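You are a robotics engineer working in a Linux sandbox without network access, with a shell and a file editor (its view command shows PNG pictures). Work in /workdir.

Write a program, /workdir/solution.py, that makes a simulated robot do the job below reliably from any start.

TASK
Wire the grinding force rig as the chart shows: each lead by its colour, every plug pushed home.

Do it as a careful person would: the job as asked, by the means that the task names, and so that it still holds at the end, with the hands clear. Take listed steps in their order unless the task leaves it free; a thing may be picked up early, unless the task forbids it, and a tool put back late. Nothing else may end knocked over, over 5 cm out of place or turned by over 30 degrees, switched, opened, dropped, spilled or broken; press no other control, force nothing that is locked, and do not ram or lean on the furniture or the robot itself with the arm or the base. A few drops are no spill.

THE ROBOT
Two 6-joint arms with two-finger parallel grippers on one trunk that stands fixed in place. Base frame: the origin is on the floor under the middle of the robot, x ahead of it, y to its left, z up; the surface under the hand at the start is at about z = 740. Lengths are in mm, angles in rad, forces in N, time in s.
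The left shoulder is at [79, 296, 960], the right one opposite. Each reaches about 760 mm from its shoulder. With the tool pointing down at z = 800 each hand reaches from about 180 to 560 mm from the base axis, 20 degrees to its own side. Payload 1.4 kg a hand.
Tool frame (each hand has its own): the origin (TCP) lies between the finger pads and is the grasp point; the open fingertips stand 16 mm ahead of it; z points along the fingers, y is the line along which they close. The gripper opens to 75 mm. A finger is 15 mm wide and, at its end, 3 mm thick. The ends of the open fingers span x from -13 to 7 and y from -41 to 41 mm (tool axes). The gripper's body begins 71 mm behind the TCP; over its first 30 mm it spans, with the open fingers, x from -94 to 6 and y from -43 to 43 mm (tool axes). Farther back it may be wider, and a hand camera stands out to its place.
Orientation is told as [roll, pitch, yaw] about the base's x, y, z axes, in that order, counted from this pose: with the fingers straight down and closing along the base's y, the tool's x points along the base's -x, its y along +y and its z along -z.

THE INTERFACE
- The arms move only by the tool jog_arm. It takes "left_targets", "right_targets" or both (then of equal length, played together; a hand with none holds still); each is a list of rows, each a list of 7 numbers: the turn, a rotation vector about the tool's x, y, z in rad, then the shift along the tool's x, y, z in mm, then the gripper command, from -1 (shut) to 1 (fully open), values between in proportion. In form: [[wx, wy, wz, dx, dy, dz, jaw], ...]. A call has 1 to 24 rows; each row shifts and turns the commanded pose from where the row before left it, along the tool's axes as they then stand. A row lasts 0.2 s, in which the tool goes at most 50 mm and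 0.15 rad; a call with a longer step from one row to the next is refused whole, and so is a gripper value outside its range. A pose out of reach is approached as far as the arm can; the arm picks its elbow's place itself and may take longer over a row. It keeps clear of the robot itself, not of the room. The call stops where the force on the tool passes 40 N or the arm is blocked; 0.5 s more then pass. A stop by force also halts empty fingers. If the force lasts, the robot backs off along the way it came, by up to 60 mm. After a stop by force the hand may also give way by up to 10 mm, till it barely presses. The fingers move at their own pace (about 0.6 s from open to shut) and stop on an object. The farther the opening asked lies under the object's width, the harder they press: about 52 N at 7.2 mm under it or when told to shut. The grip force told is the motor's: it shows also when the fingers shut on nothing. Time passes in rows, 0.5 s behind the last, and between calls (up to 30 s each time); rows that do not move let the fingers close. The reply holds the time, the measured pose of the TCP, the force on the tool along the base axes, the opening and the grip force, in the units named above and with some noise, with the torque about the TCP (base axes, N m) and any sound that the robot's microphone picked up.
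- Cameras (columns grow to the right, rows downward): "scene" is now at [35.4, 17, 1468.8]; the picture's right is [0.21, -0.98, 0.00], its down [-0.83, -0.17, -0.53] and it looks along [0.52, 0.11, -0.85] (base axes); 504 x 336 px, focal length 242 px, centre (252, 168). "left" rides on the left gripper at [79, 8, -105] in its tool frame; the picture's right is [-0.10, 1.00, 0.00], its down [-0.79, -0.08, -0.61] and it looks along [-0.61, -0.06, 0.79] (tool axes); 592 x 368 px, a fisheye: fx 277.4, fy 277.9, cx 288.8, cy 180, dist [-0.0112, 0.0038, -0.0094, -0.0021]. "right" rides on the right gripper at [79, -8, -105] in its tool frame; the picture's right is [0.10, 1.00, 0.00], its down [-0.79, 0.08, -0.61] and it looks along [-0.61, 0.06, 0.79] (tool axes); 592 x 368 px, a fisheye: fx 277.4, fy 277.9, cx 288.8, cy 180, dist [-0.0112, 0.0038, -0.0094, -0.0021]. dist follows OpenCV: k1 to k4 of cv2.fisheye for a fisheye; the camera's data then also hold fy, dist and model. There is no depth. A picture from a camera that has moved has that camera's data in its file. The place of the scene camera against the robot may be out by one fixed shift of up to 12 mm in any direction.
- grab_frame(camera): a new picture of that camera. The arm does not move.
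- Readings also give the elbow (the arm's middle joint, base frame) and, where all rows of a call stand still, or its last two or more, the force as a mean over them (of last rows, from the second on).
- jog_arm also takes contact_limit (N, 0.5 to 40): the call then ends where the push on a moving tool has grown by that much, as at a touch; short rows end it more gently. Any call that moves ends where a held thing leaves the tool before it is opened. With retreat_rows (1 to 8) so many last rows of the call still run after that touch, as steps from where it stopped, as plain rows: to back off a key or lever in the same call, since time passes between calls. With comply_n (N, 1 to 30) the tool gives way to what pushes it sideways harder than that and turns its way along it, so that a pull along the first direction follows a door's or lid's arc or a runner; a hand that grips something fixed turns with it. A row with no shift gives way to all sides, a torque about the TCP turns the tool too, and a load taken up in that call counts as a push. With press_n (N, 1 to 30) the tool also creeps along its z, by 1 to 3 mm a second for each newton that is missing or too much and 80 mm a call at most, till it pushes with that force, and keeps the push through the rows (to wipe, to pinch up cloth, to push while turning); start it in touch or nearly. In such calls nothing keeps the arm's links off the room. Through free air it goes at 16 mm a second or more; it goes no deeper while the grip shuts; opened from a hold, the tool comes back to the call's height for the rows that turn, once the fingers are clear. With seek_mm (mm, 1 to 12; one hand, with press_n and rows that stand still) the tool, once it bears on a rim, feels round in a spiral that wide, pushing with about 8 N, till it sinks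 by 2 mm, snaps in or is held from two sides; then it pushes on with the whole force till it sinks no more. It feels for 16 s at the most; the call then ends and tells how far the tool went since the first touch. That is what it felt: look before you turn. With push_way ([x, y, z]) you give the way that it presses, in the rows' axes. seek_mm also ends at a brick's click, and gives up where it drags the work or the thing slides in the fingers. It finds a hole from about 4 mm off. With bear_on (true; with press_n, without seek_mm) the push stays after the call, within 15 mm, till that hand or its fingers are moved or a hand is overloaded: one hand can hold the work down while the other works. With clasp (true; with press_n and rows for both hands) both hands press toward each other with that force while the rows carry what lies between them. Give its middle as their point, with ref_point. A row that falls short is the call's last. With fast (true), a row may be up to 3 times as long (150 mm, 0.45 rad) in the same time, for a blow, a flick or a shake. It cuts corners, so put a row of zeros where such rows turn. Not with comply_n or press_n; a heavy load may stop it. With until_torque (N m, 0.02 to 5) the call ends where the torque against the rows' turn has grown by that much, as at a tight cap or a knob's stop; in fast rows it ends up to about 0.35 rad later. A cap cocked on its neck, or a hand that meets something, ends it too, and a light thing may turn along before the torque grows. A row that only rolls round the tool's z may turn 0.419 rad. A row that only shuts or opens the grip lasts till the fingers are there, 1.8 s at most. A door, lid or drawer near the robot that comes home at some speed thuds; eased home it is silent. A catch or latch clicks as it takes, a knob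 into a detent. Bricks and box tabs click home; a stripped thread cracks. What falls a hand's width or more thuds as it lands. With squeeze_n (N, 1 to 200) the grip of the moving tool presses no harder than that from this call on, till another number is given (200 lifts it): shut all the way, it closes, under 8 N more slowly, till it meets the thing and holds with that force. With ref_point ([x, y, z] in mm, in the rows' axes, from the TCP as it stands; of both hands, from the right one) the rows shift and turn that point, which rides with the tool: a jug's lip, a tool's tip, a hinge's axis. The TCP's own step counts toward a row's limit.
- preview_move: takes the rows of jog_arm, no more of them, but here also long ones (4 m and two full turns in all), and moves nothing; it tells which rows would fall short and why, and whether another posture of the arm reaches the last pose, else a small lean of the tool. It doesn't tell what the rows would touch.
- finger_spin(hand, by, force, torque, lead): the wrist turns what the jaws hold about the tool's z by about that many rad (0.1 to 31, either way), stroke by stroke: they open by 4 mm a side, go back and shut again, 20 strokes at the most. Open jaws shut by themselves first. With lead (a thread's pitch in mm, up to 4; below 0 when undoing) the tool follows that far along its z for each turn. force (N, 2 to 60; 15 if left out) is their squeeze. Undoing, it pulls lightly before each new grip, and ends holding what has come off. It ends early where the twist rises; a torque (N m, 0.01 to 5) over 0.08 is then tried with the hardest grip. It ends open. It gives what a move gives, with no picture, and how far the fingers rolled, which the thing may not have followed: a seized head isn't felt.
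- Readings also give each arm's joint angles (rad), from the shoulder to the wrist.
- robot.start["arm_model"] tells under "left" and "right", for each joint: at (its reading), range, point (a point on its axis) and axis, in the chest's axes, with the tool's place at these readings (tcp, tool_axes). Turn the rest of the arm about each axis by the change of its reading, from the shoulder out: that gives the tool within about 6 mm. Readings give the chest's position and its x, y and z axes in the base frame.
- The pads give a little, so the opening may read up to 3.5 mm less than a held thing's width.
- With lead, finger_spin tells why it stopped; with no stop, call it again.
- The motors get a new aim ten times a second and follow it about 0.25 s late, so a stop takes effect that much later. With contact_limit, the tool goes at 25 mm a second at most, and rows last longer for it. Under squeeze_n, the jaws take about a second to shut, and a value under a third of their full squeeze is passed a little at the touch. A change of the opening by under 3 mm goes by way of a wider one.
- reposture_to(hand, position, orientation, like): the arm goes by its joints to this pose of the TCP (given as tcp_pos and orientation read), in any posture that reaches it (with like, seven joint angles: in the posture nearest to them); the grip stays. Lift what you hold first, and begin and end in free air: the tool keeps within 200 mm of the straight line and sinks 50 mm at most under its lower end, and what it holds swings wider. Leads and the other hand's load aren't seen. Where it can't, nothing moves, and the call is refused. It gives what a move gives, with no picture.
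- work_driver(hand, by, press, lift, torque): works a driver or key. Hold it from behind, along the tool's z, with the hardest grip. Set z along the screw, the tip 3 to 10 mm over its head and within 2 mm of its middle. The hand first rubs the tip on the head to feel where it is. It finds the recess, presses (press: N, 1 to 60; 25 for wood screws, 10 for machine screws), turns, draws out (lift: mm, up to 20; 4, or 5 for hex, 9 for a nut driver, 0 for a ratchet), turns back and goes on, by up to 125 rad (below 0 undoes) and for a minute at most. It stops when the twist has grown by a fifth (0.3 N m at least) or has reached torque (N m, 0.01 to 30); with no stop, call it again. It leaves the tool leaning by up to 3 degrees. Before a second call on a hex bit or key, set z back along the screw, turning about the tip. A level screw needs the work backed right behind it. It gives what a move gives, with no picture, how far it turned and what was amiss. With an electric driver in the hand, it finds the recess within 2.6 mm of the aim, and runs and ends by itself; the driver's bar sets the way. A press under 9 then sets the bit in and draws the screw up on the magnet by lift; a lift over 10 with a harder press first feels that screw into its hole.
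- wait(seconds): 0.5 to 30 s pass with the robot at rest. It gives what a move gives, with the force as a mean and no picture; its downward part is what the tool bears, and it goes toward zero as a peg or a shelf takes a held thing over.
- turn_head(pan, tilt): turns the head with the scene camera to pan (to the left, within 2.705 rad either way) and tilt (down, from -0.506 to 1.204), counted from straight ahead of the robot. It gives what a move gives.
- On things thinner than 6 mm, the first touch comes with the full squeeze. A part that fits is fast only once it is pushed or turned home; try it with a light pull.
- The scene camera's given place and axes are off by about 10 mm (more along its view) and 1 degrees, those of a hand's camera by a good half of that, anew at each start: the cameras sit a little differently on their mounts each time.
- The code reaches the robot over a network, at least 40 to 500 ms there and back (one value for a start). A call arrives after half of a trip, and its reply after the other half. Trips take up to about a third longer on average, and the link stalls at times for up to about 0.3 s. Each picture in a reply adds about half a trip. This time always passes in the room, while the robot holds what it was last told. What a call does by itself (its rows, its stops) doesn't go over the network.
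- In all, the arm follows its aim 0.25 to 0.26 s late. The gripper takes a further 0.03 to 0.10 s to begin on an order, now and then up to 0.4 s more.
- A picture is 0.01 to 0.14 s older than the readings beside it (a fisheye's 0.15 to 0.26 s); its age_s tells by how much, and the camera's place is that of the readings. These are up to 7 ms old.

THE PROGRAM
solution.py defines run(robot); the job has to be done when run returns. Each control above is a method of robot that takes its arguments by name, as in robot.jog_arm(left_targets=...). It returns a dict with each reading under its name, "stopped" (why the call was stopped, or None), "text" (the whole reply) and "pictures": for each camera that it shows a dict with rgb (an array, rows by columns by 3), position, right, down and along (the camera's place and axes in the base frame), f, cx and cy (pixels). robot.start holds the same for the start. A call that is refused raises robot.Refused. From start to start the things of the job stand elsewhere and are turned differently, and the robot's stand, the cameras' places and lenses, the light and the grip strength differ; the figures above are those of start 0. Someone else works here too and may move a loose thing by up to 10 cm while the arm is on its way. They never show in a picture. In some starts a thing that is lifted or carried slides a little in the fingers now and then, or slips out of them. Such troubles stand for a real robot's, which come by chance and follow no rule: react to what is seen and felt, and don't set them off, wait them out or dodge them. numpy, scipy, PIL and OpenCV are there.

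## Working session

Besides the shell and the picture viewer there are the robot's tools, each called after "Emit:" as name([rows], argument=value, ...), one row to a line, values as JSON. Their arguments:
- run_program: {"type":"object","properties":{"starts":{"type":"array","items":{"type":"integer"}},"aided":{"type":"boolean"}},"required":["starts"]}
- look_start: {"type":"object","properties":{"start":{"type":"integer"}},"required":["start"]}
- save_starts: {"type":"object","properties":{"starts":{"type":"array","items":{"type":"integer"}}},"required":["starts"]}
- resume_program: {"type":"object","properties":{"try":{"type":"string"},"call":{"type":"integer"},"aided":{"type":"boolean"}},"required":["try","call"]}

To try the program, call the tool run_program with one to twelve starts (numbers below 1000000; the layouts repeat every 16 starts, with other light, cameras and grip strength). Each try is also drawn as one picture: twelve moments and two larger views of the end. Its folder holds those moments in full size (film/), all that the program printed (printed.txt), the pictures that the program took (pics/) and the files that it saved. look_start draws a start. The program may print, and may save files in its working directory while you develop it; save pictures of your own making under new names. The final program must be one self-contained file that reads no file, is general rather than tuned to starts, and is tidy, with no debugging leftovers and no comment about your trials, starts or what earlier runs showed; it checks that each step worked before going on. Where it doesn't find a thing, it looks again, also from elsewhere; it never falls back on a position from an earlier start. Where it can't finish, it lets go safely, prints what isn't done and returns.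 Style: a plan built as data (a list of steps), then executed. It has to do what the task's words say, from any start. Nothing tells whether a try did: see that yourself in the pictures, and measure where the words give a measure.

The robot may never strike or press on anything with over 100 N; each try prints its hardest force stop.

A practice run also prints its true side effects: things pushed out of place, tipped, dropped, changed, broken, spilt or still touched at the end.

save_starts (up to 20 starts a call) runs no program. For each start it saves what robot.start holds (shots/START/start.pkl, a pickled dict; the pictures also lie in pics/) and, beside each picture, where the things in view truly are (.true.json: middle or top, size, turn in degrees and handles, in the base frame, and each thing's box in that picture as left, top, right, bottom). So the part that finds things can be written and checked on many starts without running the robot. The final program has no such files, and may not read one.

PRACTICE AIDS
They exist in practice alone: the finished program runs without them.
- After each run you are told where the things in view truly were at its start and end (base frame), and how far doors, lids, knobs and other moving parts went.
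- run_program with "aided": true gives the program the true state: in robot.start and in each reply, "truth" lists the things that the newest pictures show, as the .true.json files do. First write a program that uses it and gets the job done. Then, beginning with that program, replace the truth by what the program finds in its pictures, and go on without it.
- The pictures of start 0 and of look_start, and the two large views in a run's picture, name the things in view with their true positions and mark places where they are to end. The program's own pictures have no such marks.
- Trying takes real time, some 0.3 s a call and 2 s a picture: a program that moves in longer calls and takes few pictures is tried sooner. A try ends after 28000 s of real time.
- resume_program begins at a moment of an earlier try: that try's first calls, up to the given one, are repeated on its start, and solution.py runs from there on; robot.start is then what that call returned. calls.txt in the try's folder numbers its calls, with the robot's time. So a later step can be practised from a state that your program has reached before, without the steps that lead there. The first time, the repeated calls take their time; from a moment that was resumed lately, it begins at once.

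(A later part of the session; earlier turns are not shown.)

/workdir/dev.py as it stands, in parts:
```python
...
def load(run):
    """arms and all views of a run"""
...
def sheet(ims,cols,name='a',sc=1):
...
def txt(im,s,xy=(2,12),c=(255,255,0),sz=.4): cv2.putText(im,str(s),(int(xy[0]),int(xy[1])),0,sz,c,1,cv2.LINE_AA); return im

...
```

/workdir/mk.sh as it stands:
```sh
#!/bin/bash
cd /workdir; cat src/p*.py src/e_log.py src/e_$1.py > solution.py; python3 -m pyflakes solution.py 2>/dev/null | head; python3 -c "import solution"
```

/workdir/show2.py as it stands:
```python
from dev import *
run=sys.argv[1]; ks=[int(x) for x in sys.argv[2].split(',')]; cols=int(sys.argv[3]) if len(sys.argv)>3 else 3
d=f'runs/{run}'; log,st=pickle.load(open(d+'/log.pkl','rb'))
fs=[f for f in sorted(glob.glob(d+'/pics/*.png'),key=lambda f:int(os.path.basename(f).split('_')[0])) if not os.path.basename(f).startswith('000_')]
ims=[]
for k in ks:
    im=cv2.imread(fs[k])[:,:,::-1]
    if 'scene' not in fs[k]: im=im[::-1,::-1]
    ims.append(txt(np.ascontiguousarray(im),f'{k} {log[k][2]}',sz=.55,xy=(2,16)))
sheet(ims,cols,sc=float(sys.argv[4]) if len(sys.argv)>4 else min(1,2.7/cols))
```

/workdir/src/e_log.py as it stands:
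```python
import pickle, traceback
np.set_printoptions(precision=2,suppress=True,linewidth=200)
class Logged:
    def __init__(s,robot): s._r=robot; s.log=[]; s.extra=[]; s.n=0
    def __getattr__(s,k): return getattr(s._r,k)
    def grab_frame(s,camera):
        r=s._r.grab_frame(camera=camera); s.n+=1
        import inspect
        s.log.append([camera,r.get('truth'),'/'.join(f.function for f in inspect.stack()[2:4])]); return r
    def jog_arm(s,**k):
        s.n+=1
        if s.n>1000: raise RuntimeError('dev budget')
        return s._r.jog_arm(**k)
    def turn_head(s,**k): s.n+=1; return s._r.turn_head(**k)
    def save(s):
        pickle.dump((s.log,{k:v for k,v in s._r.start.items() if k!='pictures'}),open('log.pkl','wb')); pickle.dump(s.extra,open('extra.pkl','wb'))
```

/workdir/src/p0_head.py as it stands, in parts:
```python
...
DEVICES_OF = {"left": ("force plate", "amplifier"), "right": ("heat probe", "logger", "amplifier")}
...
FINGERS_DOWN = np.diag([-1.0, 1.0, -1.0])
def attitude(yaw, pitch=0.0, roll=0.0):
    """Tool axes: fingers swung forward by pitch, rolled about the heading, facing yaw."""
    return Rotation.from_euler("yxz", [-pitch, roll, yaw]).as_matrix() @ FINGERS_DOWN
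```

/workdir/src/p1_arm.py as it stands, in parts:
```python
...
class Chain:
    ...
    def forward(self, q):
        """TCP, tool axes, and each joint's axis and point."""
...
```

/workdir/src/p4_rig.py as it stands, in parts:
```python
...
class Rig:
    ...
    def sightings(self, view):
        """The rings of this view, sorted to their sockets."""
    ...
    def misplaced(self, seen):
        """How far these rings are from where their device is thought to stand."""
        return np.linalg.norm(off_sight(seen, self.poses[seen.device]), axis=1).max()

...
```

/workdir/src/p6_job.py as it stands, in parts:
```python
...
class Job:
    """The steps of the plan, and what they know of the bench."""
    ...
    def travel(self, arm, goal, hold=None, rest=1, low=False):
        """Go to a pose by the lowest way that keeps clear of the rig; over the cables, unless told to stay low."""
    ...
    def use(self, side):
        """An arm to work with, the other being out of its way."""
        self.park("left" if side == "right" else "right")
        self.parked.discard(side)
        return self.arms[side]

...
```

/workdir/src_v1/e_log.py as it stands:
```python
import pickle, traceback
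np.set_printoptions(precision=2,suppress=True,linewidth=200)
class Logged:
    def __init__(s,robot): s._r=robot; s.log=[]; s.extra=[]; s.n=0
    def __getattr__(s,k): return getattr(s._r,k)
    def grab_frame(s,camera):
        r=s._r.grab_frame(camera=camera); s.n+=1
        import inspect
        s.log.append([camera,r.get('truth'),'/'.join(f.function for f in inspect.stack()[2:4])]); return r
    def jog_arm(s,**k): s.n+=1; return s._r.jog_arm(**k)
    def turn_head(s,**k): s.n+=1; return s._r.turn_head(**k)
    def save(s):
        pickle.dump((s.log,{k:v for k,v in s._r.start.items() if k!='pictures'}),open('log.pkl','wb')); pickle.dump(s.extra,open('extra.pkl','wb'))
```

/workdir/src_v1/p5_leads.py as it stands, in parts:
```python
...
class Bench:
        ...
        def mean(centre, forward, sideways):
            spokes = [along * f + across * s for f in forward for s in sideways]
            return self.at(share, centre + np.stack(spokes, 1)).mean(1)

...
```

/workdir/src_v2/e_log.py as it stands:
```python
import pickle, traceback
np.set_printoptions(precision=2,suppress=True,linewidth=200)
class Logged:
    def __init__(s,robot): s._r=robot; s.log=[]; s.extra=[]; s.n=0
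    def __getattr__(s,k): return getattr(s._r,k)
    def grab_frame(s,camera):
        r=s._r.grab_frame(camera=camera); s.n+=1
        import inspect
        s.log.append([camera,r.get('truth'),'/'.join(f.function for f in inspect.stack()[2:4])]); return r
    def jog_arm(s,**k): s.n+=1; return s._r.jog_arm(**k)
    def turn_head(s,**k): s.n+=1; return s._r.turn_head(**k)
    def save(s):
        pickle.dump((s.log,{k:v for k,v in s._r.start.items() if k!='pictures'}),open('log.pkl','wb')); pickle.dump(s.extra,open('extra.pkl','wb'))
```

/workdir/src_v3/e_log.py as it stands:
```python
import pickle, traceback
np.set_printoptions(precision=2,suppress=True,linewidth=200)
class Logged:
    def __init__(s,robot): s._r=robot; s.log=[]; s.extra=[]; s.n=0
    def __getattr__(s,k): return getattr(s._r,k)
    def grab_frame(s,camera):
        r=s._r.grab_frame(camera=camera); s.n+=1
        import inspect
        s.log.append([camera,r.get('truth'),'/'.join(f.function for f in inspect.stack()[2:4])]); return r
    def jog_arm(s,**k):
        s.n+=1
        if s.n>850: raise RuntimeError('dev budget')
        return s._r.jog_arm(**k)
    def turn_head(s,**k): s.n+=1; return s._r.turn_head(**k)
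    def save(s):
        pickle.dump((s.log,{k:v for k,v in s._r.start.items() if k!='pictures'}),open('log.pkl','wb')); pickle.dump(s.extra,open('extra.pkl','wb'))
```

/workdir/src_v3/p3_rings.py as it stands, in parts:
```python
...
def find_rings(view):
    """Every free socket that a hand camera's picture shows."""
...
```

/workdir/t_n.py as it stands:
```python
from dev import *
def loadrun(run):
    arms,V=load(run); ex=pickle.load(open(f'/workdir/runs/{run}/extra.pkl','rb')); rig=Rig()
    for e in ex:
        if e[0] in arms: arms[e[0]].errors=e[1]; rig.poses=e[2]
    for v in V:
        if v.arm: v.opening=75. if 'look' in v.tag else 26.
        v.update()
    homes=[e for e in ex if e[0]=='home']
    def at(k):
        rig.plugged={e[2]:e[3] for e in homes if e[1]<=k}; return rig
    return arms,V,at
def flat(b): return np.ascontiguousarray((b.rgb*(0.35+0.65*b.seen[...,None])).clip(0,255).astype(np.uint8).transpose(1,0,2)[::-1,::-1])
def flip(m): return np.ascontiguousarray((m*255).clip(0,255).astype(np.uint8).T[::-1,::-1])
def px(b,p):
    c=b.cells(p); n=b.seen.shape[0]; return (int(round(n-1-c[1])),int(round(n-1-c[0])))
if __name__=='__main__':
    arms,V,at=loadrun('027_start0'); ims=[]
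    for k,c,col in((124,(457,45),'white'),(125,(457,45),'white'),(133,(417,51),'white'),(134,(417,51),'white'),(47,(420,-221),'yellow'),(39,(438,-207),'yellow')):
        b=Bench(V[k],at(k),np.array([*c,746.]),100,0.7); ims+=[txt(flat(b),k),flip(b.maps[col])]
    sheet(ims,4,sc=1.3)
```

```bash
cd /workdir && grep -E "^(white|connect white|   SHIFT|   reloc|   moved)" runs/032_start38/trace.txt | cut -c1-160; python3 - <<'E'
from t_n import *
arms,V,at=loadrun('032_start39')
for k in range(21,72):
    v=V[k]; rig=at(k)
    if 'look' in v.tag or 'scan' in v.tag:
        print(k,v.tag,v.place.round(),[(s.device[:4],s.offsets.tolist(),round(rig.misplaced(s),1)) for s in rig.sightings(v)],[r.device[:4] for r in find_rings(v)])
E
```

```text
   SHIFT yellow (np.float64(40.5), Pinch(cost=np.float64(10.5), spot=array([ 473.39, -489.03,  746.  ]), yaw=np.float64(-1.2085218671195663), reach=0.0, grasp=G
   SHIFT yellow (np.float64(25.193499363606882), Pinch(cost=np.float64(12.25), spot=array([ 335.87, -462.02,  746.  ]), yaw=np.float64(-1.3744467859455343), rea
   relocate heat probe
   moved [13.5   1.18  0.  ]
white ('logger', 'FORCE') [ 410.27 -497.87  746.  ] -89 0.8130405 call 765 pic 119
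white ('amplifier', 'OUT') [ 414.73 -209.13  746.  ] 90 0.0 call 805 pic 125
connect white: there is no way to lay the white plug free
white ('amplifier', 'OUT') [ 431.58 -146.47  746.  ] 90 0.0 call 825 pic 135
connect white: there is no way to lay the white plug free
white ('amplifier', 'OUT') [ 435.73 -146.48  746.  ] 83 0.0 call 863 pic 154
connect white: there is no way to lay the white plug free
white ('amplifier', 'OUT') [ 431.58 -146.47  746.  ] 90 0.0 call 919 pic 182
connect white: there is no way to lay the white plug free
21 look_at/survey [340. 150. 910.] [('ampl', [-80.0, -35.0, 10.0, 80.0], np.float64(1.6)), ('logg', [-35.0], np.float64(0.9))] ['ampl', 'ampl', 'ampl', 'logg', 'ampl']
22 look_down/search [ 243.  -54. 1001.] [('ampl', [-80.0, -35.0, 10.0], np.float64(2.7)), ('logg', [-35.0, 35.0], np.float64(1.5)), ('heat', [0.0], np.float64(1.5))] ['logg', 'logg', 'ampl', 'ampl', 'ampl', 'heat']
23 look_down/search [ 239. -262. 1002.] [('logg', [-35.0, 35.0], np.float64(1.8))] ['logg', 'logg']
24 look_down/search [ 238. -451. 1003.] [('logg', [35.0], np.float64(0.6)), ('heat', [0.0], np.float64(1.7))] ['logg', 'heat', 'logg']
25 look_down/examine [ 403. -442.  980.] [] []
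31 look_down/examine [ 373. -180.  980.] [('ampl', [-80.0, -35.0, 10.0], np.float64(2.8)), ('logg', [35.0], np.float64(2.4)), ('heat', [0.0], np.float64(2.3))] ['logg', 'heat', 'ampl', 'ampl', 'forc', 'ampl']
32 look_down/examine [417. -96. 982.] [('ampl', [-80.0, -35.0, 10.0, 80.0], np.float64(30.0)), ('logg', [35.0], np.float64(23.7)), ('heat', [0.0], np.float64(22.6))] ['ampl', 'logg', 'ampl', 'ampl', 'forc', 'heat', 'ampl', 'forc']
33 look_at/<genexpr> [ 321. -272.  919.] [('logg', [35.0], np.float64(31.3)), ('heat', [0.0], np.float64(31.0))] ['logg', 'heat', 'ampl', 'ampl', 'forc']
34 look_at/<genexpr> [ 295. -181.  917.] [('ampl', [-80.0, -35.0, 10.0, 80.0], np.float64(1.4)), ('logg', [35.0], np.float64(0.8)), ('heat', [0.0], np.float64(1.0))] ['logg', 'ampl', 'ampl', 'ampl', 'heat', 'ampl', 'forc']
35 look_at/<genexpr> [314. -85. 919.] [('ampl', [-35.0, 10.0, 80.0], np.float64(1.3)), ('logg', [35.0], np.float64(0.7)), ('heat', [0.0], np.float64(0.8))] ['logg', 'ampl', 'ampl', 'ampl', 'heat']
36 look_at/<genexpr> [ 317. -271.  915.] [('ampl', [80.0], np.float64(2.4)), ('logg', [35.0], np.float64(1.5)), ('heat', [0.0], np.float64(1.1))] ['logg', 'ampl', 'heat']
37 look_at/<genexpr> [ 294. -181.  917.] [('ampl', [-80.0, -35.0, 10.0, 80.0], np.float64(1.6)), ('logg', [35.0], np.float64(0.9)), ('heat', [0.0], np.float64(0.9))] ['logg', 'ampl', 'ampl', 'ampl', 'heat', 'ampl', 'forc']
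38 look_at/<genexpr> [314. -86. 918.] [('ampl', [-35.0, 10.0, 80.0], np.float64(1.5)), ('logg', [35.0], np.float64(1.0)), ('heat', [0.0], np.float64(1.2))] ['logg', 'ampl', 'ampl', 'ampl', 'heat']
39 look_at/<genexpr> [ 305. -385.  916.] [('logg', [35.0], np.float64(1.1)), ('heat', [0.0], np.float64(1.4))] ['logg', 'heat', 'forc']
40 look_at/<genexpr> [ 297. -290.  915.] [('ampl', [-35.0, 10.0, 80.0], np.float64(1.3)), ('logg', [35.0], np.float64(0.6)), ('heat', [0.0], np.float64(0.2))] ['logg', 'heat', 'ampl', 'ampl', 'ampl']
41 look_at/<genexpr> [ 331. -199.  919.] [('logg', [35.0], np.float64(1.4)), ('heat', [0.0], np.float64(1.3))] ['logg', 'heat']
42 look_at/<genexpr> [336. -79. 919.] [('forc', [-45.0, 0.0, 45.0], np.float64(9.4)), ('ampl', [-80.0, -35.0, 10.0, 80.0], np.float64(1.7))] ['ampl', 'ampl', 'ampl', 'ampl', 'forc', 'forc', 'forc']
43 look_at/<genexpr> [308.  13. 919.] [('forc', [-45.0, 0.0, 45.0], np.float64(8.6)), ('ampl', [-80.0, -35.0, 10.0, 80.0], np.float64(1.2)), ('logg', [35.0], np.float64(0.8)), ('heat', [0.0], np.float64(1.0))] ['ampl', 'ampl', 'ampl', 'logg', 'ampl', 'forc', 'forc', 'forc', 'heat']
44 look_at/<genexpr> [324. 110. 922.] [('forc', [45.0], np.float64(7.5)), ('ampl', [-80.0, -35.0, 10.0, 80.0], np.float64(1.6)), ('logg', [35.0], np.float64(0.6))] ['forc', 'ampl', 'ampl', 'forc', 'ampl', 'logg', 'ampl']
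45 look_down/examine [ 374. -180.  979.] [('ampl', [-80.0, -35.0, 10.0], np.float64(0.7)), ('logg', [35.0], np.float64(1.0)), ('heat', [0.0], np.float64(1.0))] ['logg', 'ampl', 'heat', 'ampl', 'ampl', 'forc']
46 look_down/examine [417. -94. 982.] [('logg', [35.0], np.float64(29.3)), ('heat', [0.0], np.float64(27.5))] ['logg', 'ampl', 'ampl', 'ampl', 'heat', 'forc']
47 look_at/<genexpr> [ 322. -269.  918.] [('logg', [35.0], np.float64(37.6)), ('heat', [0.0], np.float64(37.1))] ['logg', 'ampl', 'heat', 'ampl', 'forc']
48 look_at/<genexpr> [ 295. -177.  917.] [('ampl', [-80.0, -35.0, 10.0, 80.0], np.float64(1.6)), ('logg', [35.0], np.float64(1.0)), ('heat', [0.0], np.float64(1.0))] ['logg', 'ampl', 'ampl', 'ampl', 'heat', 'ampl', 'forc']
49 look_at/<genexpr> [317. -82. 918.] [('ampl', [-35.0, 10.0, 80.0], np.float64(1.6)), ('logg', [35.0], np.float64(0.8)), ('heat', [0.0], np.float64(0.7))] ['ampl', 'logg', 'ampl', 'ampl', 'heat']
50 look_at/<genexpr> [ 320. -269.  916.] [('ampl', [80.0], np.float64(2.2)), ('logg', [35.0], np.float64(1.4)), ('heat', [0.0], np.float64(1.0))] ['logg', 'ampl', 'heat', 'forc']
51 look_at/<genexpr> [ 295. -177.  917.] [('ampl', [-80.0, -35.0, 10.0, 80.0], np.float64(1.5)), ('logg', [35.0], np.float64(0.9)), ('heat', [0.0], np.float64(0.9))] ['logg', 'ampl', 'ampl', 'ampl', 'heat', 'ampl', 'forc']
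52 look_at/<genexpr> [317. -82. 918.] [('ampl', [-35.0, 10.0, 80.0], np.float64(1.4)), ('logg', [35.0], np.float64(1.0)), ('heat', [0.0], np.float64(0.8))] ['logg', 'ampl', 'ampl', 'ampl', 'heat']
53 look_at/<genexpr> [ 305. -385.  915.] [('ampl', [80.0], np.float64(1.4)), ('logg', [35.0], np.float64(1.1)), ('heat', [0.0], np.float64(1.3))] ['logg', 'heat', 'ampl']
54 look_at/<genexpr> [ 297. -291.  914.] [('ampl', [-35.0, 10.0, 80.0], np.float64(1.3)), ('logg', [35.0], np.float64(0.7)), ('heat', [0.0], np.float64(0.4))] ['logg', 'ampl', 'heat', 'ampl', 'ampl']
55 look_at/<genexpr> [ 332. -199.  916.] [('logg', [35.0], np.float64(1.4)), ('heat', [0.0], np.float64(1.3))] ['logg', 'heat']
56 look_down/examine [ 374. -181.  980.] [('ampl', [-80.0, -35.0, 10.0], np.float64(2.1)), ('logg', [35.0], np.float64(2.1)), ('heat', [0.0], np.float64(2.3))] ['logg', 'ampl', 'heat', 'ampl', 'ampl', 'forc']
57 look_down/examine [415. -93. 981.] [('logg', [35.0], np.float64(20.8)), ('heat', [0.0], np.float64(20.0))] ['logg', 'ampl', 'ampl', 'heat', 'ampl', 'forc', 'forc']
58 look_at/<genexpr> [ 321. -268.  918.] [('logg', [35.0], np.float64(29.9)), ('heat', [0.0], np.float64(29.7))] ['logg', 'ampl', 'heat', 'ampl', 'forc']
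59 look_at/<genexpr> [ 297. -177.  917.] [('ampl', [-80.0, -35.0, 10.0, 80.0], np.float64(1.4)), ('logg', [35.0], np.float64(0.9)), ('heat', [0.0], np.float64(0.9))] ['logg', 'ampl', 'ampl', 'ampl', 'heat', 'ampl', 'forc']
60 look_at/<genexpr> [317. -82. 918.] [('ampl', [-35.0, 10.0, 80.0], np.float64(1.6)), ('logg', [35.0], np.float64(0.9)), ('heat', [0.0], np.float64(0.7))] ['logg', 'ampl', 'ampl', 'ampl', 'heat']
61 look_at/<genexpr> [ 320. -269.  915.] [('ampl', [80.0], np.float64(2.3)), ('logg', [35.0], np.float64(1.7)), ('heat', [0.0], np.float64(1.1))] ['logg', 'ampl', 'heat']
62 look_at/<genexpr> [ 296. -177.  917.] [('ampl', [-80.0, -35.0, 10.0, 80.0], np.float64(1.5)), ('logg', [35.0], np.float64(0.8)), ('heat', [0.0], np.float64(0.9))] ['logg', 'ampl', 'ampl', 'ampl', 'heat', 'ampl', 'forc']
63 look_at/<genexpr> [318. -81. 917.] [('ampl', [-35.0, 10.0, 80.0], np.float64(1.5)), ('logg', [35.0], np.float64(0.7)), ('heat', [0.0], np.float64(0.8))] ['ampl', 'logg', 'ampl', 'ampl', 'heat']
64 look_at/<genexpr> [ 306. -385.  916.] [('logg', [35.0], np.float64(0.9)), ('heat', [0.0], np.float64(1.0))] ['logg', 'heat', 'forc']
65 look_at/<genexpr> [ 297. -291.  915.] [('ampl', [-35.0, 10.0, 80.0], np.float64(1.7)), ('logg', [35.0], np.float64(0.8)), ('heat', [0.0], np.float64(0.4))] ['logg', 'heat', 'ampl', 'ampl', 'ampl']
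66 look_at/<genexpr> [ 332. -199.  916.] [('logg', [35.0], np.float64(1.4)), ('heat', [0.0], np.float64(1.3))] ['logg', 'heat']
67 look_down/examine [ 374. -180.  978.] [('ampl', [-80.0, -35.0, 10.0], np.float64(2.3)), ('logg', [35.0], np.float64(2.5)), ('heat', [0.0], np.float64(2.7))] ['logg', 'ampl', 'heat', 'ampl', 'ampl', 'forc']
68 look_down/examine [421. -92. 982.] [('logg', [35.0], np.float64(33.9)), ('heat', [0.0], np.float64(32.2))] ['logg', 'ampl', 'ampl', 'ampl', 'forc', 'heat']
69 look_at/<genexpr> [ 323. -269.  918.] [('logg', [35.0], np.float64(59.4))] ['logg', 'ampl']
70 look_at/<genexpr> [ 297. -177.  917.] [('ampl', [-80.0, -35.0, 10.0, 80.0], np.float64(1.3)), ('logg', [35.0], np.float64(0.7)), ('heat', [0.0], np.float64(0.7))] ['logg', 'ampl', 'ampl', 'ampl', 'heat', 'ampl', 'forc']
71 look_at/<genexpr> [318. -82. 917.] [('ampl', [-35.0, 10.0, 80.0], np.float64(1.6)), ('logg', [35.0], np.float64(0.8)), ('heat', [0.0], np.float64(0.7))] ['logg', 'ampl', 'ampl', 'ampl', 'heat']
```

```bash
cd /workdir && grep "lag" runs/032_start39/trace.txt | awk '{print NR-1, $0}' | sed -n '31,36p;46,50p;68,72p'; python3 - <<'E'
from t_n import *
arms,V,at=loadrun('032_start39')
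for k in (31,32,33,34,45,46,47,68,69,70):
    v=V[k]; j=json.load(open(v.file[:-4]+'.json')); print(k,v.q,v.file[-16:],{a:j[a] for a in j if a in('age_s','time_s')}, Rotation.from_matrix(v.arm.chain.forward(v.q)[1]@FINGERS_DOWN).as_euler('xyz'))
E
sed -n 94,106p runs/032_start39/calls.txt | cut -c1-260; for r in runs/032_start*/; do echo $r; grep lag $r/trace.txt | python3 -c "
import sys,re,numpy as np
A=np.array([[float(x) for x in re.findall(r'-?\d+\.?\d*',l)] for l in sys.stdin]); n=np.linalg.norm(A[:,:3],axis=1); a=np.linalg.norm(A[:,3:],axis=1); print([(int(k),int(n[k]),round(float(a[k]),2)) for k in np.flatnonzero((n>14)|(a>.06))])"; done
```

```text
30       lag [-2.1 -0.1  1.4] [-0. -0. -0.]
31       lag [ 0.8 -0.7 -3.6] [0.   0.01 0.  ]
32       lag [ -3.7  -0.1 -11.5] [-0.02  0.03 -0.  ]
33       lag [-0.3  0.   0.1] [ 0.01 -0.01  0.01]
34       lag [ 0.1  1.2 -1.9] [-0.01  0.01 -0.  ]
35       lag [ 1.5  1.1 -2.3] [-0.01  0.   -0.  ]
45       lag [-0.4  0.8 -1.3] [0.   0.01 0.01]
46       lag [-2.5 -1.1 -6.7] [-0.01  0.02  0.  ]
47       lag [-0.7 -0.1  0.6] [ 0.   -0.01  0.01]
48       lag [ 0.9  1.1 -1.2] [-0.  0. -0.]
49       lag [ 0.5  1.2 -1.9] [-0.01  0.01  0.  ]
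67       lag [-0.1  2.1 -1.4] [-0.    0.01  0.02]
68       lag [ -6.2  -0.  -11. ] [-0.02  0.03  0.  ]
69       lag [-0.8  0.3  0.7] [ 0.01 -0.02  0.01]
70       lag [-0.3  1.5 -0.4] [ 0. -0.  0.]
71       lag [ 0.1  1.8 -0.7] [-0.  0. -0.]
31 [0.34 0.65 1.35 0.96 1.61 0.24] cs/115_right.png {'age_s': 0.208} [ 0.   -0.19  0.1 ]
32 [0.48 1.08 0.56 1.32 1.61 0.31] cs/117_right.png {'age_s': 0.195} [ 0.02 -0.18  0.16]
33 [ 0.25  0.15  2.19  0.19  1.44 -0.24] cs/120_right.png {'age_s': 0.217} [-0.03 -0.62  0.54]
34 [0.41 0.18 2.16 0.2  1.79 0.38] cs/122_right.png {'age_s': 0.192} [ 0.05 -0.63 -0.06]
45 [0.33 0.65 1.35 0.96 1.61 0.24] cs/147_right.png {'age_s': 0.207} [ 0.   -0.19  0.09]
46 [0.48 1.09 0.54 1.33 1.61 0.32] cs/150_right.png {'age_s': 0.218} [ 0.02 -0.19  0.16]
47 [ 0.25  0.16  2.18  0.19  1.44 -0.22] cs/152_right.png {'age_s': 0.187} [-0.03 -0.62  0.53]
68 [0.48 1.12 0.47 1.35 1.61 0.32] cs/199_right.png {'age_s': 0.187} [ 0.03 -0.2   0.15]
69 [ 0.25  0.17  2.18  0.2   1.44 -0.22] cs/201_right.png {'age_s': 0.193} [-0.03 -0.61  0.53]
70 [0.42 0.2  2.14 0.22 1.81 0.4 ] cs/203_right.png {'age_s': 0.218} [ 0.04 -0.62 -0.07]
94 144.6 s jog_arm
95 144.9 s grab_frame
96 147.6 s jog_arm
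97 147.8 s grab_frame
98 150.3 s jog_arm
99 150.5 s grab_frame
100 152.8 s jog_arm
101 153.1 s grab_frame
102 156.3 s jog_arm
103 156.6 s grab_frame
104 159.0 s jog_arm
105 159.2 s grab_frame
106 161.4 s jog_arm
runs/032_start29/
[(90, 21, 0.4), (91, 17, 0.4), (92, 104, 0.39), (93, 101, 0.39), (94, 105, 0.39), (95, 56, 0.38), (96, 60, 0.39), (97, 70, 0.4)]
runs/032_start30/
[]
runs/032_start31/
[]
runs/032_start34/
[]
runs/032_start36/
[(28, 59, 0.23), (29, 63, 0.24), (30, 44, 0.18), (38, 55, 0.22), (39, 21, 0.08), (40, 22, 0.08), (54, 28, 0.11), (55, 17, 0.07), (63, 24, 0.09), (64, 18, 0.07), (72, 21, 0.08), (73, 19, 0.07), (80, 16, 0.01), (86, 23, 0.09), (87, 17, 0.06), (95, 31, 0.11), (96, 23, 0.09), (104, 26, 0.1), (105, 17, 0.07), (172, 14, 0.01), (190, 14, 0.03)]
runs/032_start38/
[]
runs/032_start39/
[]
runs/032_start40/
[]
```

```bash
cd /workdir && python3 show2.py 032_start39 31,32,33,34,68,69 3
```

```text
(no output)
```

View /workdir/v/a.png

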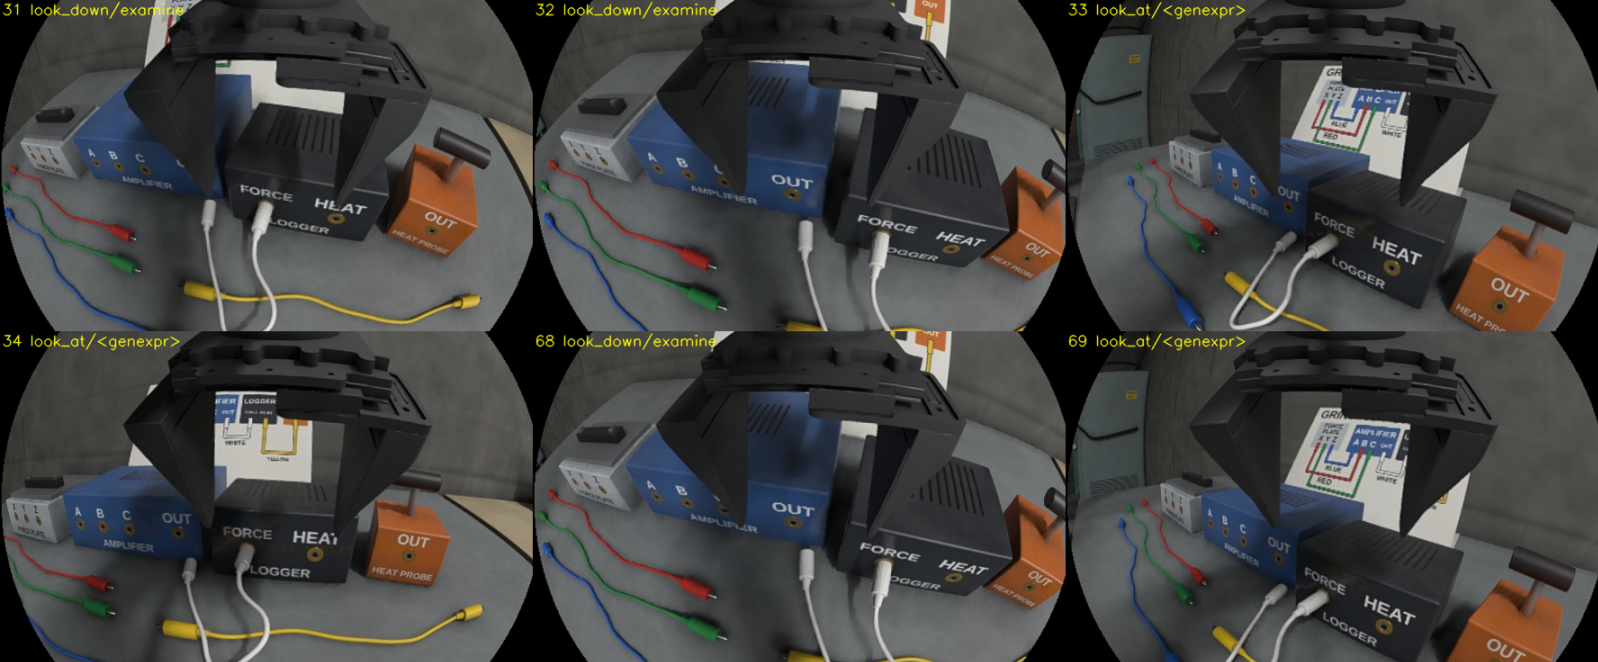

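```bash
cd /workdir && awk '/^blue/{f=1} f' runs/032_start29/trace.txt | cut -c1-330 | head -70; cat > src/e_settle.py <<'E'
def run(robot):
    robot=Logged(robot); import sys; robot.out=sys.stdout
    job=Job(robot); arm=job.use('right'); arm.opening=75.
    def pose(cam,yaw,pitch):
        rot=attitude(yaw,pitch); return np.array(cam,float)-rot@arm.mount[0],rot
    P=[pose((373,-180,980),.1,.19),pose((417,-96,982),.16,.18),pose((321,-272,919),.54,.62),pose((295,-181,917),-.06,.63),pose((314,-85,919),-.6,.6),pose((240,-450,1000),-.2,.1),pose((340,150,910),-.6,.6)]
    for p in P:
        job.travel(arm,p); r0=arm.reading; G=[]
        for k in range(3):
            pic=robot.grab_frame(camera='right')['pictures']['right']; G.append(pic)
            if k==1: robot._r.wait(seconds=1.5)
        g=[np.float32(x['rgb'][20:200,100:500].mean(-1)) for x in G]
        print(arm.q,'cam moved',[np.linalg.norm(x['position']-(r0[0]+r0[1]@arm.mount[0])).round(1) for x in G],'px',[np.round(cv2.phaseCorrelate(x,g[-1])[0],1) for x in g[:-1]])
    robot.save()
E
./mk.sh settle
```

```text
blue ('amplifier', 'A') [227.95  13.47 746.  ] -90 0.7499629 call 434 pic 89
   clutter [np.int64(0), np.int64(0), np.int64(0)] 104.791016 False
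      lag [  3.3   3.7 -20.8] [-0.14 -0.11 -0.36]
   near 7.1 -1.0 -3.9 0.730158
   down [-0.8   2.59  6.63] -2.5 [-7.3, 12.1, 29.2] [ 10.47 -17.57 -38.65]
      lag [  1.9  -1.5 -17.3] [-0.15 -0.1  -0.36]
   hold 1.75 0.75 2.44
      lag [ 88.  -37.7 -41.5] [-0.13 -0.12 -0.35]
   hold -0.5 -0.75 1.87
   ring score -0.0
      lag [ 85.4 -37.1 -39.7] [-0.13 -0.11 -0.35]
   hold 0.0 0.0 1.85
   ring score 0.0
      lag [ 89.6 -37.9 -40.9] [-0.13 -0.12 -0.35]
   hold 0.0 0.0 2.03
   ring score -0.01
connect blue: socket A of the amplifier is not where it was
   relocate amplifier
      lag [ 38.3 -33.7 -24.6] [-0.12 -0.11 -0.34]
      lag [ 44.8 -30.3 -27.9] [-0.14 -0.11 -0.35]
      lag [ 56.1 -28.3 -32.6] [-0.13 -0.11 -0.36]
   moved [-5.58 -1.11 -0.01]
      lag [0. 0. 0.] [0. 0. 0.]
blue ('amplifier', 'A') [228.38   6.74 746.  ] -67 0.73170894 call 470 pic 98
   clutter [np.int64(0), np.int64(0), np.int64(0)] 125.18666 False
      lag [0.3 2.  3.5] [-0.01 -0.01 -0.01]
   SHIFT blue (np.float64(55.50000000000001), Pinch(cost=np.float64(40.5), spot=array([228.38,   6.74, 746.  ]), yaw=np.float64(-1.1765982277984688), reach=0.0, grasp=Grasp(yaw=np.float64(-1.1765982277984688), pitch=0.0, roll=-0.15, opening=26)), array([288.38,   6.74, 746.  ]), Grasp(yaw=np.float64(-1.1765982277984688), pitch=0
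   down [1.26 0.3  6.18] -2.5 [-1.2, 2.7, 11.0] [ -2.07   2.51 -19.44]
   down [2.66 0.07 5.73] -2.5 [1.3, 1.5, 18.0] [ -8.92   1.91 -33.73]
   width 11.9
      lag [ 3.7 -4.9  8.2] [-0.03 -0.01 -0.01]
      lag [ 1.2 -1.   6.4] [-0.01 -0.02 -0.  ]
blue ('amplifier', 'A') [291.39   2.61 746.  ] -68 0.7400299 call 492 pic 101
   clutter [np.int64(0), np.int64(0), np.int64(0)] 65.018936 False
      lag [ 1.2  3.3 -2.3] [-0.    0.   -0.01]
   near 9.7 1.8 0.4 0.7437629
   down [-1.26 -0.41  5.24] -2.5 [-5.5, 10.3, 21.0] [  3.96   1.95 -16.4 ]
      lag [ 4.3 -3.   6.4] [-0.02 -0.01 -0.  ]
   hold -0.25 -1.0 2.08
      lag [ 2.9  0.1 -0.3] [-0.01 -0.   -0.  ]
   hold -0.25 -0.25 1.81
   ring score 0.45
   ring [ 0.    0.03 -0.1 ] [0.06 1.12 0.  ]
      lag [ 3.3  1.1 -0.6] [-0.  0. -0.]
   hold 0.0 0.0 1.86
   ring score 0.49
   ring [0.   0.01 0.25] [0.44 0.39 0.  ]
   before [-4.18 -0.45 -0.09] 11.8
   in [ 3.23 -0.06  0.34] 11.8
   push 6 [ 9.02 -0.98  3.09] 11.8
   push 8.5 [15.73 -1.38  2.55] 11.8
      ! 523 heard: snap
      ! 523 stopped in row 8 (left hand): the arm was blocked; the commanded pose is now the measured one
   push 10.5 [16.43 -0.37  0.77] 11.8
   rest [16.57 -0.55  0.67] 11.8
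      lag [-4.6 -1.8 -1.1] [0.   0.02 0.  ]
   seated blue 1.0 -2.44
      lag [-0.1 -0.4 -1.9] [-0.    0.02 -0.  ]
      lag [-0.4 -2.  -3.3] [0.01 0.02 0.  ]
      lag [ 0.2  0.2 -2.7] [-0.01  0.02 -0.01]
      lag [-0.9 -1.5 -4.6] [0.01 0.02 0.  ]
      lag [-0.9 -0.5 -4.5] [-0.01  0.02 -0.01]
      lag [-1.7 -0.9 -0. ] [ 0.    0.01 -0.  ]
      lag [-0.6 -1.1 -0.3] [-0.01  0.02 -0.  ]
blue ('force plate', 'Z') [224.79 413.54 746.  ] 60 0.7845397 call 541 pic 113
   clutter [np.int64(0), np.int64(0), np.int64(0)] 97.01894 False
      lag [1.3 0.  4.7] [ 0.    0.01 -0.01]
   SHIFT blue (np.float64(51.0), Pinch(cost=np.float64(31.5), spot=array([224.79, 413.54, 746.  ]), yaw=np.float64(1.0526259293488724), reach=0.0, grasp=Grasp(yaw=np.float64(1.0526259293488724), pitch=0.0, roll=0.45, opening=26)), array([284.79, 413.54, 746.  ]), Grasp(yaw=np.float64(1.4526259293488728), pitch=0.0, roll=0.45, op
   down [3.45 0.21 3.86] -2.5 [6.1, -1.6, 16.1] [-14.08   1.42 -12.69]
   down [-1.06  1.59  3.29] -2.5 [3.1, -0.8, 22.5] [ -7.5   -1.37 -21.13]
```

Emit:
run_program(starts=[39], aided=true)

```text
start 39: the program crashed; ended at 17 s after 12 calls; force stops 0; side effects: none; picture: runs/033_start39/film.png
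truly, at the start (base frame, mm): red lead middle [463.0, 225.0, 742.0]; red plug middle [470.0, 430.0, 746.0], turned -2.0 degrees; red plug middle [455.0, 20.0, 746.0], turned -2.0 degrees; green lead middle [421.0, 200.0, 742.0]; green plug middle [421.0, 405.0, 746.0], turned 0.0 degrees; green plug middle [421.0, -5.0, 746.0], turned 0.0 degrees; blue lead middle [373.0, 102.0, 742.0]; blue plug middle [384.0, 306.0, 746.0], turned -3.0 degrees; blue plug middle [363.0, -103.0, 746.0], turned -3.0 degrees; white lead middle [485.0, -306.0, 742.0]; white plug middle [470.0, -162.0, 746.0], turned 6.0 degrees; white plug middle [500.0, -450.0, 746.0], turned 6.0 degrees; yellow lead middle [434.0, -244.0, 742.0]; yellow plug middle [424.0, -99.0, 746.0], turned 4.0 degrees; yellow plug middle [444.0, -388.0, 746.0], turned 4.0 degrees; logger middle [575.0, -179.0, 782.0], turned -91.0 degrees
truly, at the end (base frame, mm): red lead middle [463.0, 225.0, 742.0]; red plug middle [470.0, 430.0, 746.0], turned -2.0 degrees; red plug middle [455.0, 20.0, 746.0], turned -2.0 degrees; green lead middle [421.0, 200.0, 742.0]; green plug middle [421.0, 405.0, 746.0], turned 0.0 degrees; green plug middle [421.0, -5.0, 746.0], turned 0.0 degrees; blue lead middle [373.0, 102.0, 742.0]; blue plug middle [384.0, 306.0, 746.0], turned -3.0 degrees; blue plug middle [363.0, -103.0, 746.0], turned -3.0 degrees; white lead middle [485.0, -306.0, 742.0]; white plug middle [470.0, -162.0, 746.0], turned 6.0 degrees; white plug middle [500.0, -450.0, 746.0], turned 6.0 degrees; yellow lead middle [434.0, -244.0, 742.0]; yellow plug middle [424.0, -99.0, 746.0], turned 4.0 degrees; yellow plug middle [444.0, -388.0, 746.0], turned 4.0 degrees; logger middle [575.0, -179.0, 782.0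], turned -91.0 degrees
[0.32 0.63 1.32 0.99 1.61 0.22] cam moved [np.float64(0.4), np.float64(0.4), np.float64(0.4)] px [array([ 0.1, -0.1]), array([ 0.1, -0.1])]
[0.45 1.11 0.42 1.37 1.62 0.29] cam moved [np.float64(3.3), np.float64(8.5), np.float64(8.8)] px [array([ -7.7, -60.6]), array([ -4.8, -47.4])]
      ! 10 stopped in row 7 (right hand): the arm was blocked; the commanded pose is now the measured one
Traceback (most recent call last):
  File "solution.py", line 1617, in run
    job.travel(arm,p); r0=arm.reading; G=[]
    ~~~~~~~~~~^^^^^^^
  File "solution.py", line 1035, in travel
    arm.go(*way, rest=rest, step=15 if low else 25 if laden else 40)
    ~~~~~~^^^^^^^^^^^^^^^^^^^^^^^^^^^^^^^^^^^^^^^^^^^^^^^^^^^^^^^^^^
  File "solution.py", line 265, in go
    raise Trouble(f"the {self.side} arm was stopped: {self.reply['stopped']}")
<run_path>.Trouble: the right arm was stopped: stopped in row 7 (right hand): the arm was blocked; the commanded pose is now the measured one
```

```bash
cd /workdir && ls runs/033_start39/pics | grep png; cat runs/033_start39/calls.txt; python3 - <<'E'
from dev import *
fs=sorted(glob.glob('runs/033_start39/pics/*_right.png'))[1:]
ims=[]
for f in fs:
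    j=json.load(open(f[:-4]+'.json')); print(f[-14:],j['position'],j['along'],j.get('age_s'))
    ims.append(txt(np.ascontiguousarray(cv2.imread(f)[::-1,::-1,::-1]),f[-14:]))
sheet(ims[-6:],3,sc=.9)
E
```

```text
000_left.png
000_right.png
000_scene.png
004_right.png
005_right.png
007_right.png
010_right.png
011_right.png
013_right.png
1 3.1 s jog_arm
2 5.3 s jog_arm
3 5.5 s grab_frame
4 6.0 s grab_frame
5 8.3 s wait
6 8.6 s grab_frame
7 10.6 s jog_arm
8 10.9 s grab_frame
9 11.3 s grab_frame
10 13.7 s wait
11 14.0 s grab_frame
12 16.8 s jog_arm
/004_right.png [370.9, -178.7, 979.7] [0.7469, 0.1405, -0.6499] 0.187
/005_right.png [370.9, -178.7, 979.7] [0.747, 0.1405, -0.6499] 0.198
/007_right.png [371.0, -178.8, 979.7] [0.7471, 0.1404, -0.6498] 0.213
/010_right.png [424.4, -93.0, 984.1] [0.7717, 0.2055, -0.6018] 0.19
/011_right.png [426.3, -92.1, 977.0] [0.7715, 0.2057, -0.602] 0.194
/013_right.png [428.2, -91.2, 978.9] [0.7794, 0.2091, -0.5904] 0.196
```

View /workdir/v/a.png

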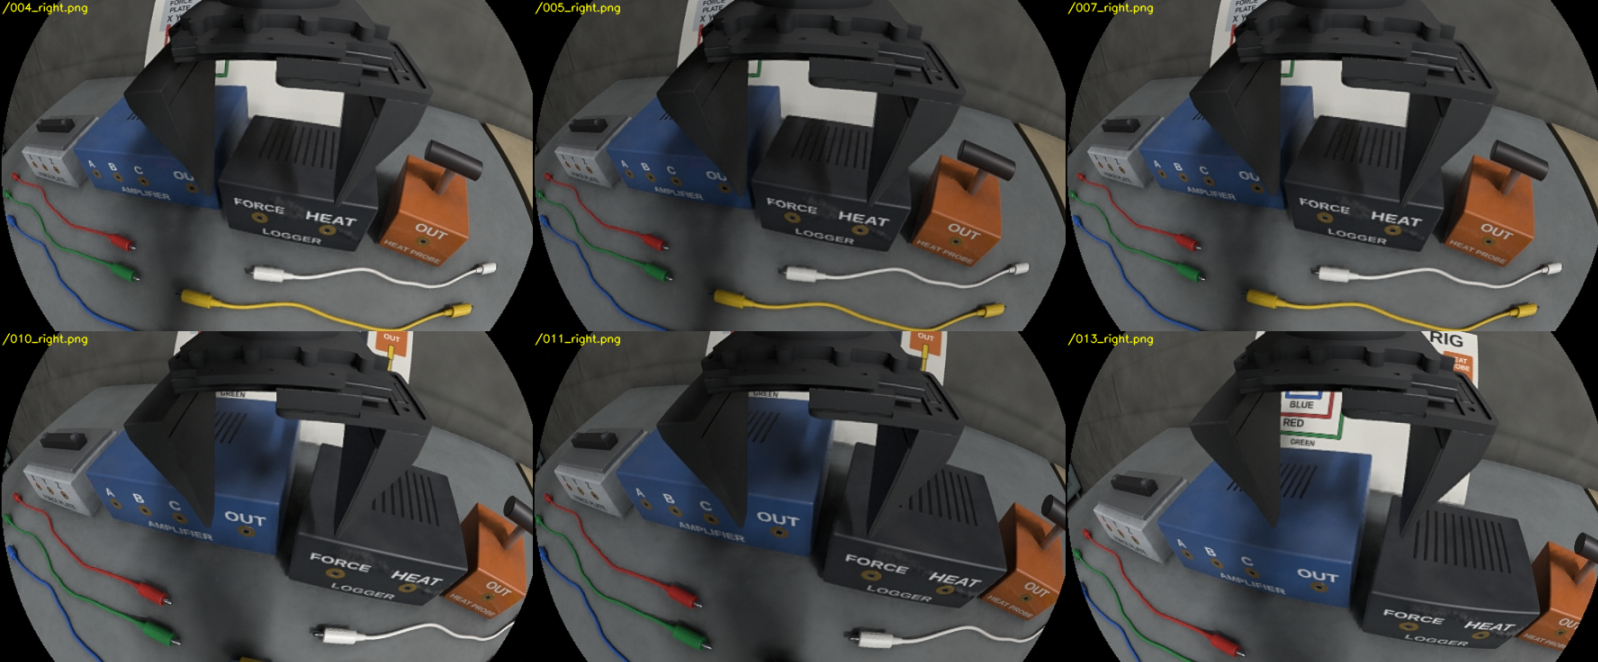

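View /workdir/runs/033_start39/film.png

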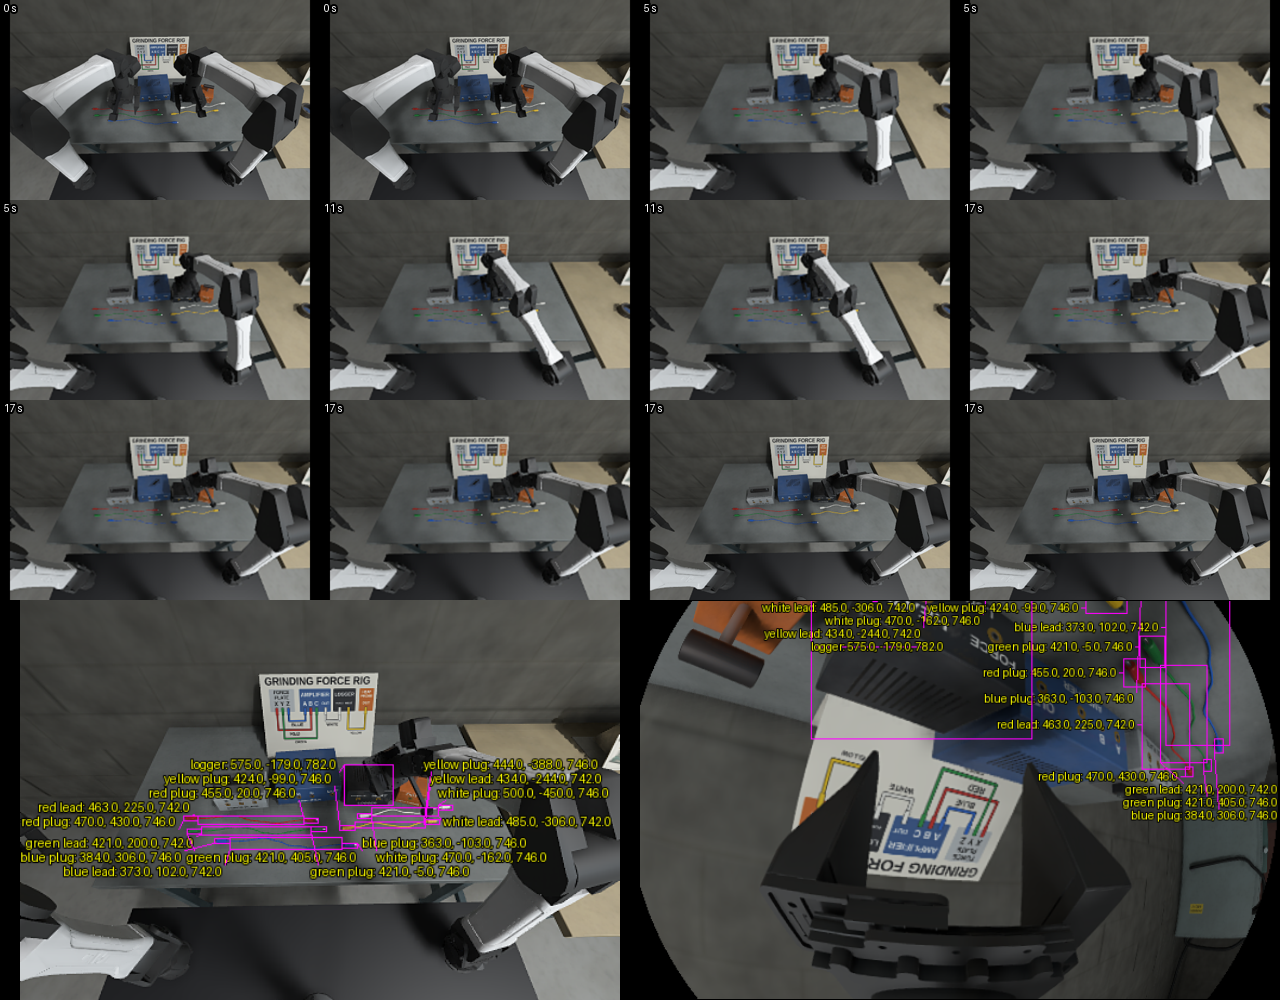

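```bash
cd /workdir && cat src/e_prev.py; cat runs/031*/printed.txt | cut -c1-260 | head -40; cat > t_el.py <<'E'
from t_n import *
R=[]
for run in sorted(glob.glob('runs/028_*')+glob.glob('runs/032_*')):
    if not os.path.isdir(run) or run.endswith('36'): continue
    arms,V,at=loadrun(run[5:])
    for k,v in enumerate(V):
        if v.tag.startswith('look_down') and v.q[2]<1.3:
            rig=at(k); m=[rig.misplaced(s) for s in rig.sightings(v) if s.device in DEVICES_OF[v.cam]]
            R.append((v.q[2],v.q[3],v.q[1],np.median(m) if m else -1,run[-2:],k))
for r in sorted(R): print(np.round(r[:4],2),r[4:])
E
python3 t_el.py | head -70
```

```text
def run(robot):
    import pickle
    out=[]; robot.jog_arm(left_targets=[[0,0,0,0,0,0,1]]*2); st=robot.jog_arm(right_targets=[[0,0,0,0,0,0,-0.3]]*3)
    p0,r0=np.array(st['right_tcp_pos']),Rotation.from_euler("xyz", st["right_orientation"]).as_matrix() @ FINGERS_DOWN
    for y,z,yaw,pitch in product((-450,-360,-290,-200,-100,0,100),(755,790,850),(-1.8,-0.9,-0.3,0,0.3,0.9,1.8),(0.0,0.35,0.65)):
        if z==850 and pitch==0.35 : continue
        rot=attitude(yaw,pitch); p=np.array([440.,y,z])
        rows=[[*map(float,turn_between(r0,rot)@r0),*map(float,(p-p0)@r0),-0.3]]+[[0,0,0,*map(float,np.array([-12.,0,0])@rot),-0.3]]*22
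        r=robot.preview_move(right_targets=rows)
        out.append((y,z,yaw,pitch,r['text']))
        if len(out) in(1,200): print(r['text'], [k for k in r])
    pickle.dump((out,{k:v for k,v in robot.start.items() if k!='pictures'}),open('prev.pkl','wb'))
every row is in reach ['stopped', 'text', 'every row is in reach', 'pictures']
right hand would fall short: row 19, 20, 21, 22, 23 (row 19: the arm would meet the robot's body; short by 10.0 mm and 0.0 rad; no clear posture reaches the last pose from here; it does with the tool turned by [-0.349, 0.367, -0.122] rad about the base axes) [
[ 0.31  1.43  1.2  15.48] ('39', 125)
[ 0.35  1.54  1.27 -1.  ] ('22', 129)
[ 0.36  1.4   1.18 38.32] ('34', 42)
[0.44 1.28 1.11 7.89] ('21', 82)
[ 0.44  1.37  1.13 33.86] ('23', 93)
[ 0.47  1.35  1.12 33.05] ('39', 68)
[ 0.48  1.54  1.22 -1.  ] ('22', 130)
[ 0.5   1.34  1.1  38.17] ('39', 150)
[0.52 1.4  1.11 1.71] ('30', 62)
[0.54 1.37 1.09 9.75] ('24', 58)
[ 0.54  1.33  1.09 28.41] ('39', 46)
[ 0.54  1.36  1.09 10.03] ('40', 58)
[ 0.56  1.32  1.08 23.73] ('39', 32)
[ 0.57  1.32  1.08 20.41] ('39', 57)
[0.63 1.18 1.02 2.49] ('28', 32)
[0.64 1.3  1.04 1.31] ('21', 32)
[0.66 1.16 0.99 3.02] ('34', 66)
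[0.66 1.16 1.   3.8 ] ('34', 60)
[0.67 1.3  1.03 4.71] ('28', 75)
[0.68 1.33 1.03 1.54] ('30', 24)
[0.68 1.28 1.02 4.8 ] ('28', 31)
[0.69 1.33 1.02 2.78] ('26', 42)
[0.69 1.45 0.87 4.9 ] ('28', 33)
[0.7  1.26 1.01 2.63] ('23', 77)
[0.7  1.31 1.01 4.73] ('26', 49)
[0.7  1.3  1.01 4.08] ('24', 118)
[ 0.71  1.26  1.   16.11] ('25', 36)
[0.71 1.25 1.01 1.13] ('23', 69)
[0.71 1.29 1.   3.29] ('40', 91)
[0.72 1.42 0.83 5.19] ('39', 116)
[0.72 1.25 1.01 7.32] ('25', 31)
[0.74 1.24 0.99 4.03] ('39', 78)
[0.75 1.23 0.99 1.65] ('23', 112)
[ 0.75  1.23  0.99 10.99] ('25', 44)
[0.77 1.22 0.99 1.15] ('23', 108)
[0.77 1.22 0.98 1.36] ('23', 73)
[0.78 1.28 0.97 4.32] ('26', 29)
[0.78 1.26 0.97 2.1 ] ('27', 29)
[0.79 1.21 0.96 2.24] ('23', 43)
[0.79 1.21 0.97 1.8 ] ('23', 104)
[0.81 1.09 0.92 3.24] ('18', 79)
[0.81 1.22 0.96 2.08] ('21', 25)
[0.81 1.28 0.96 2.05] ('16', 43)
[0.81 1.1  0.91 3.2 ] ('18', 95)
[0.82 1.21 0.96 1.87] ('34', 32)
[0.84 1.26 0.94 2.04] ('16', 36)
[0.84 1.27 0.94 2.8 ] ('19', 31)
[0.84 1.   0.88 1.45] ('34', 83)
[0.85 1.01 0.85 1.58] ('34', 81)
[0.87 1.18 0.93 1.58] ('18', 32)
[0.88 1.17 0.88 2.62] ('38', 31)
[0.88 1.15 0.92 1.53] ('30', 48)
[0.89 1.05 0.87 2.95] ('18', 76)
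[0.9  1.07 0.86 4.85] ('24', 62)
[0.9  1.21 0.91 2.75] ('27', 35)
[0.9  1.22 0.91 0.88] ('28', 51)
[0.91 1.31 0.91 1.75] ('29', 65)
[0.91 1.16 0.9  3.94] ('39', 118)
[0.91 1.23 0.9  4.5 ] ('26', 36)
[ 0.92  1.35  0.83 -1.  ] ('22', 76)
[ 0.92  1.35  0.83 -1.  ] ('22', 73)
[0.92 1.15 0.89 3.93] ('23', 127)
[0.92 1.16 0.85 3.7 ] ('22', 31)
[0.93 1.35 0.85 1.55] ('22', 84)
[0.93 1.17 0.89 1.08] ('40', 65)
[0.93 1.24 0.71 3.12] ('18', 77)
[ 0.93  1.35  0.82 -1.  ] ('22', 70)
[ 0.93  1.35  0.82 -1.  ] ('22', 81)
[ 0.94  1.35  0.82 -1.  ] ('22', 79)
[0.94 1.22 0.89 2.02] ('16', 24)
```

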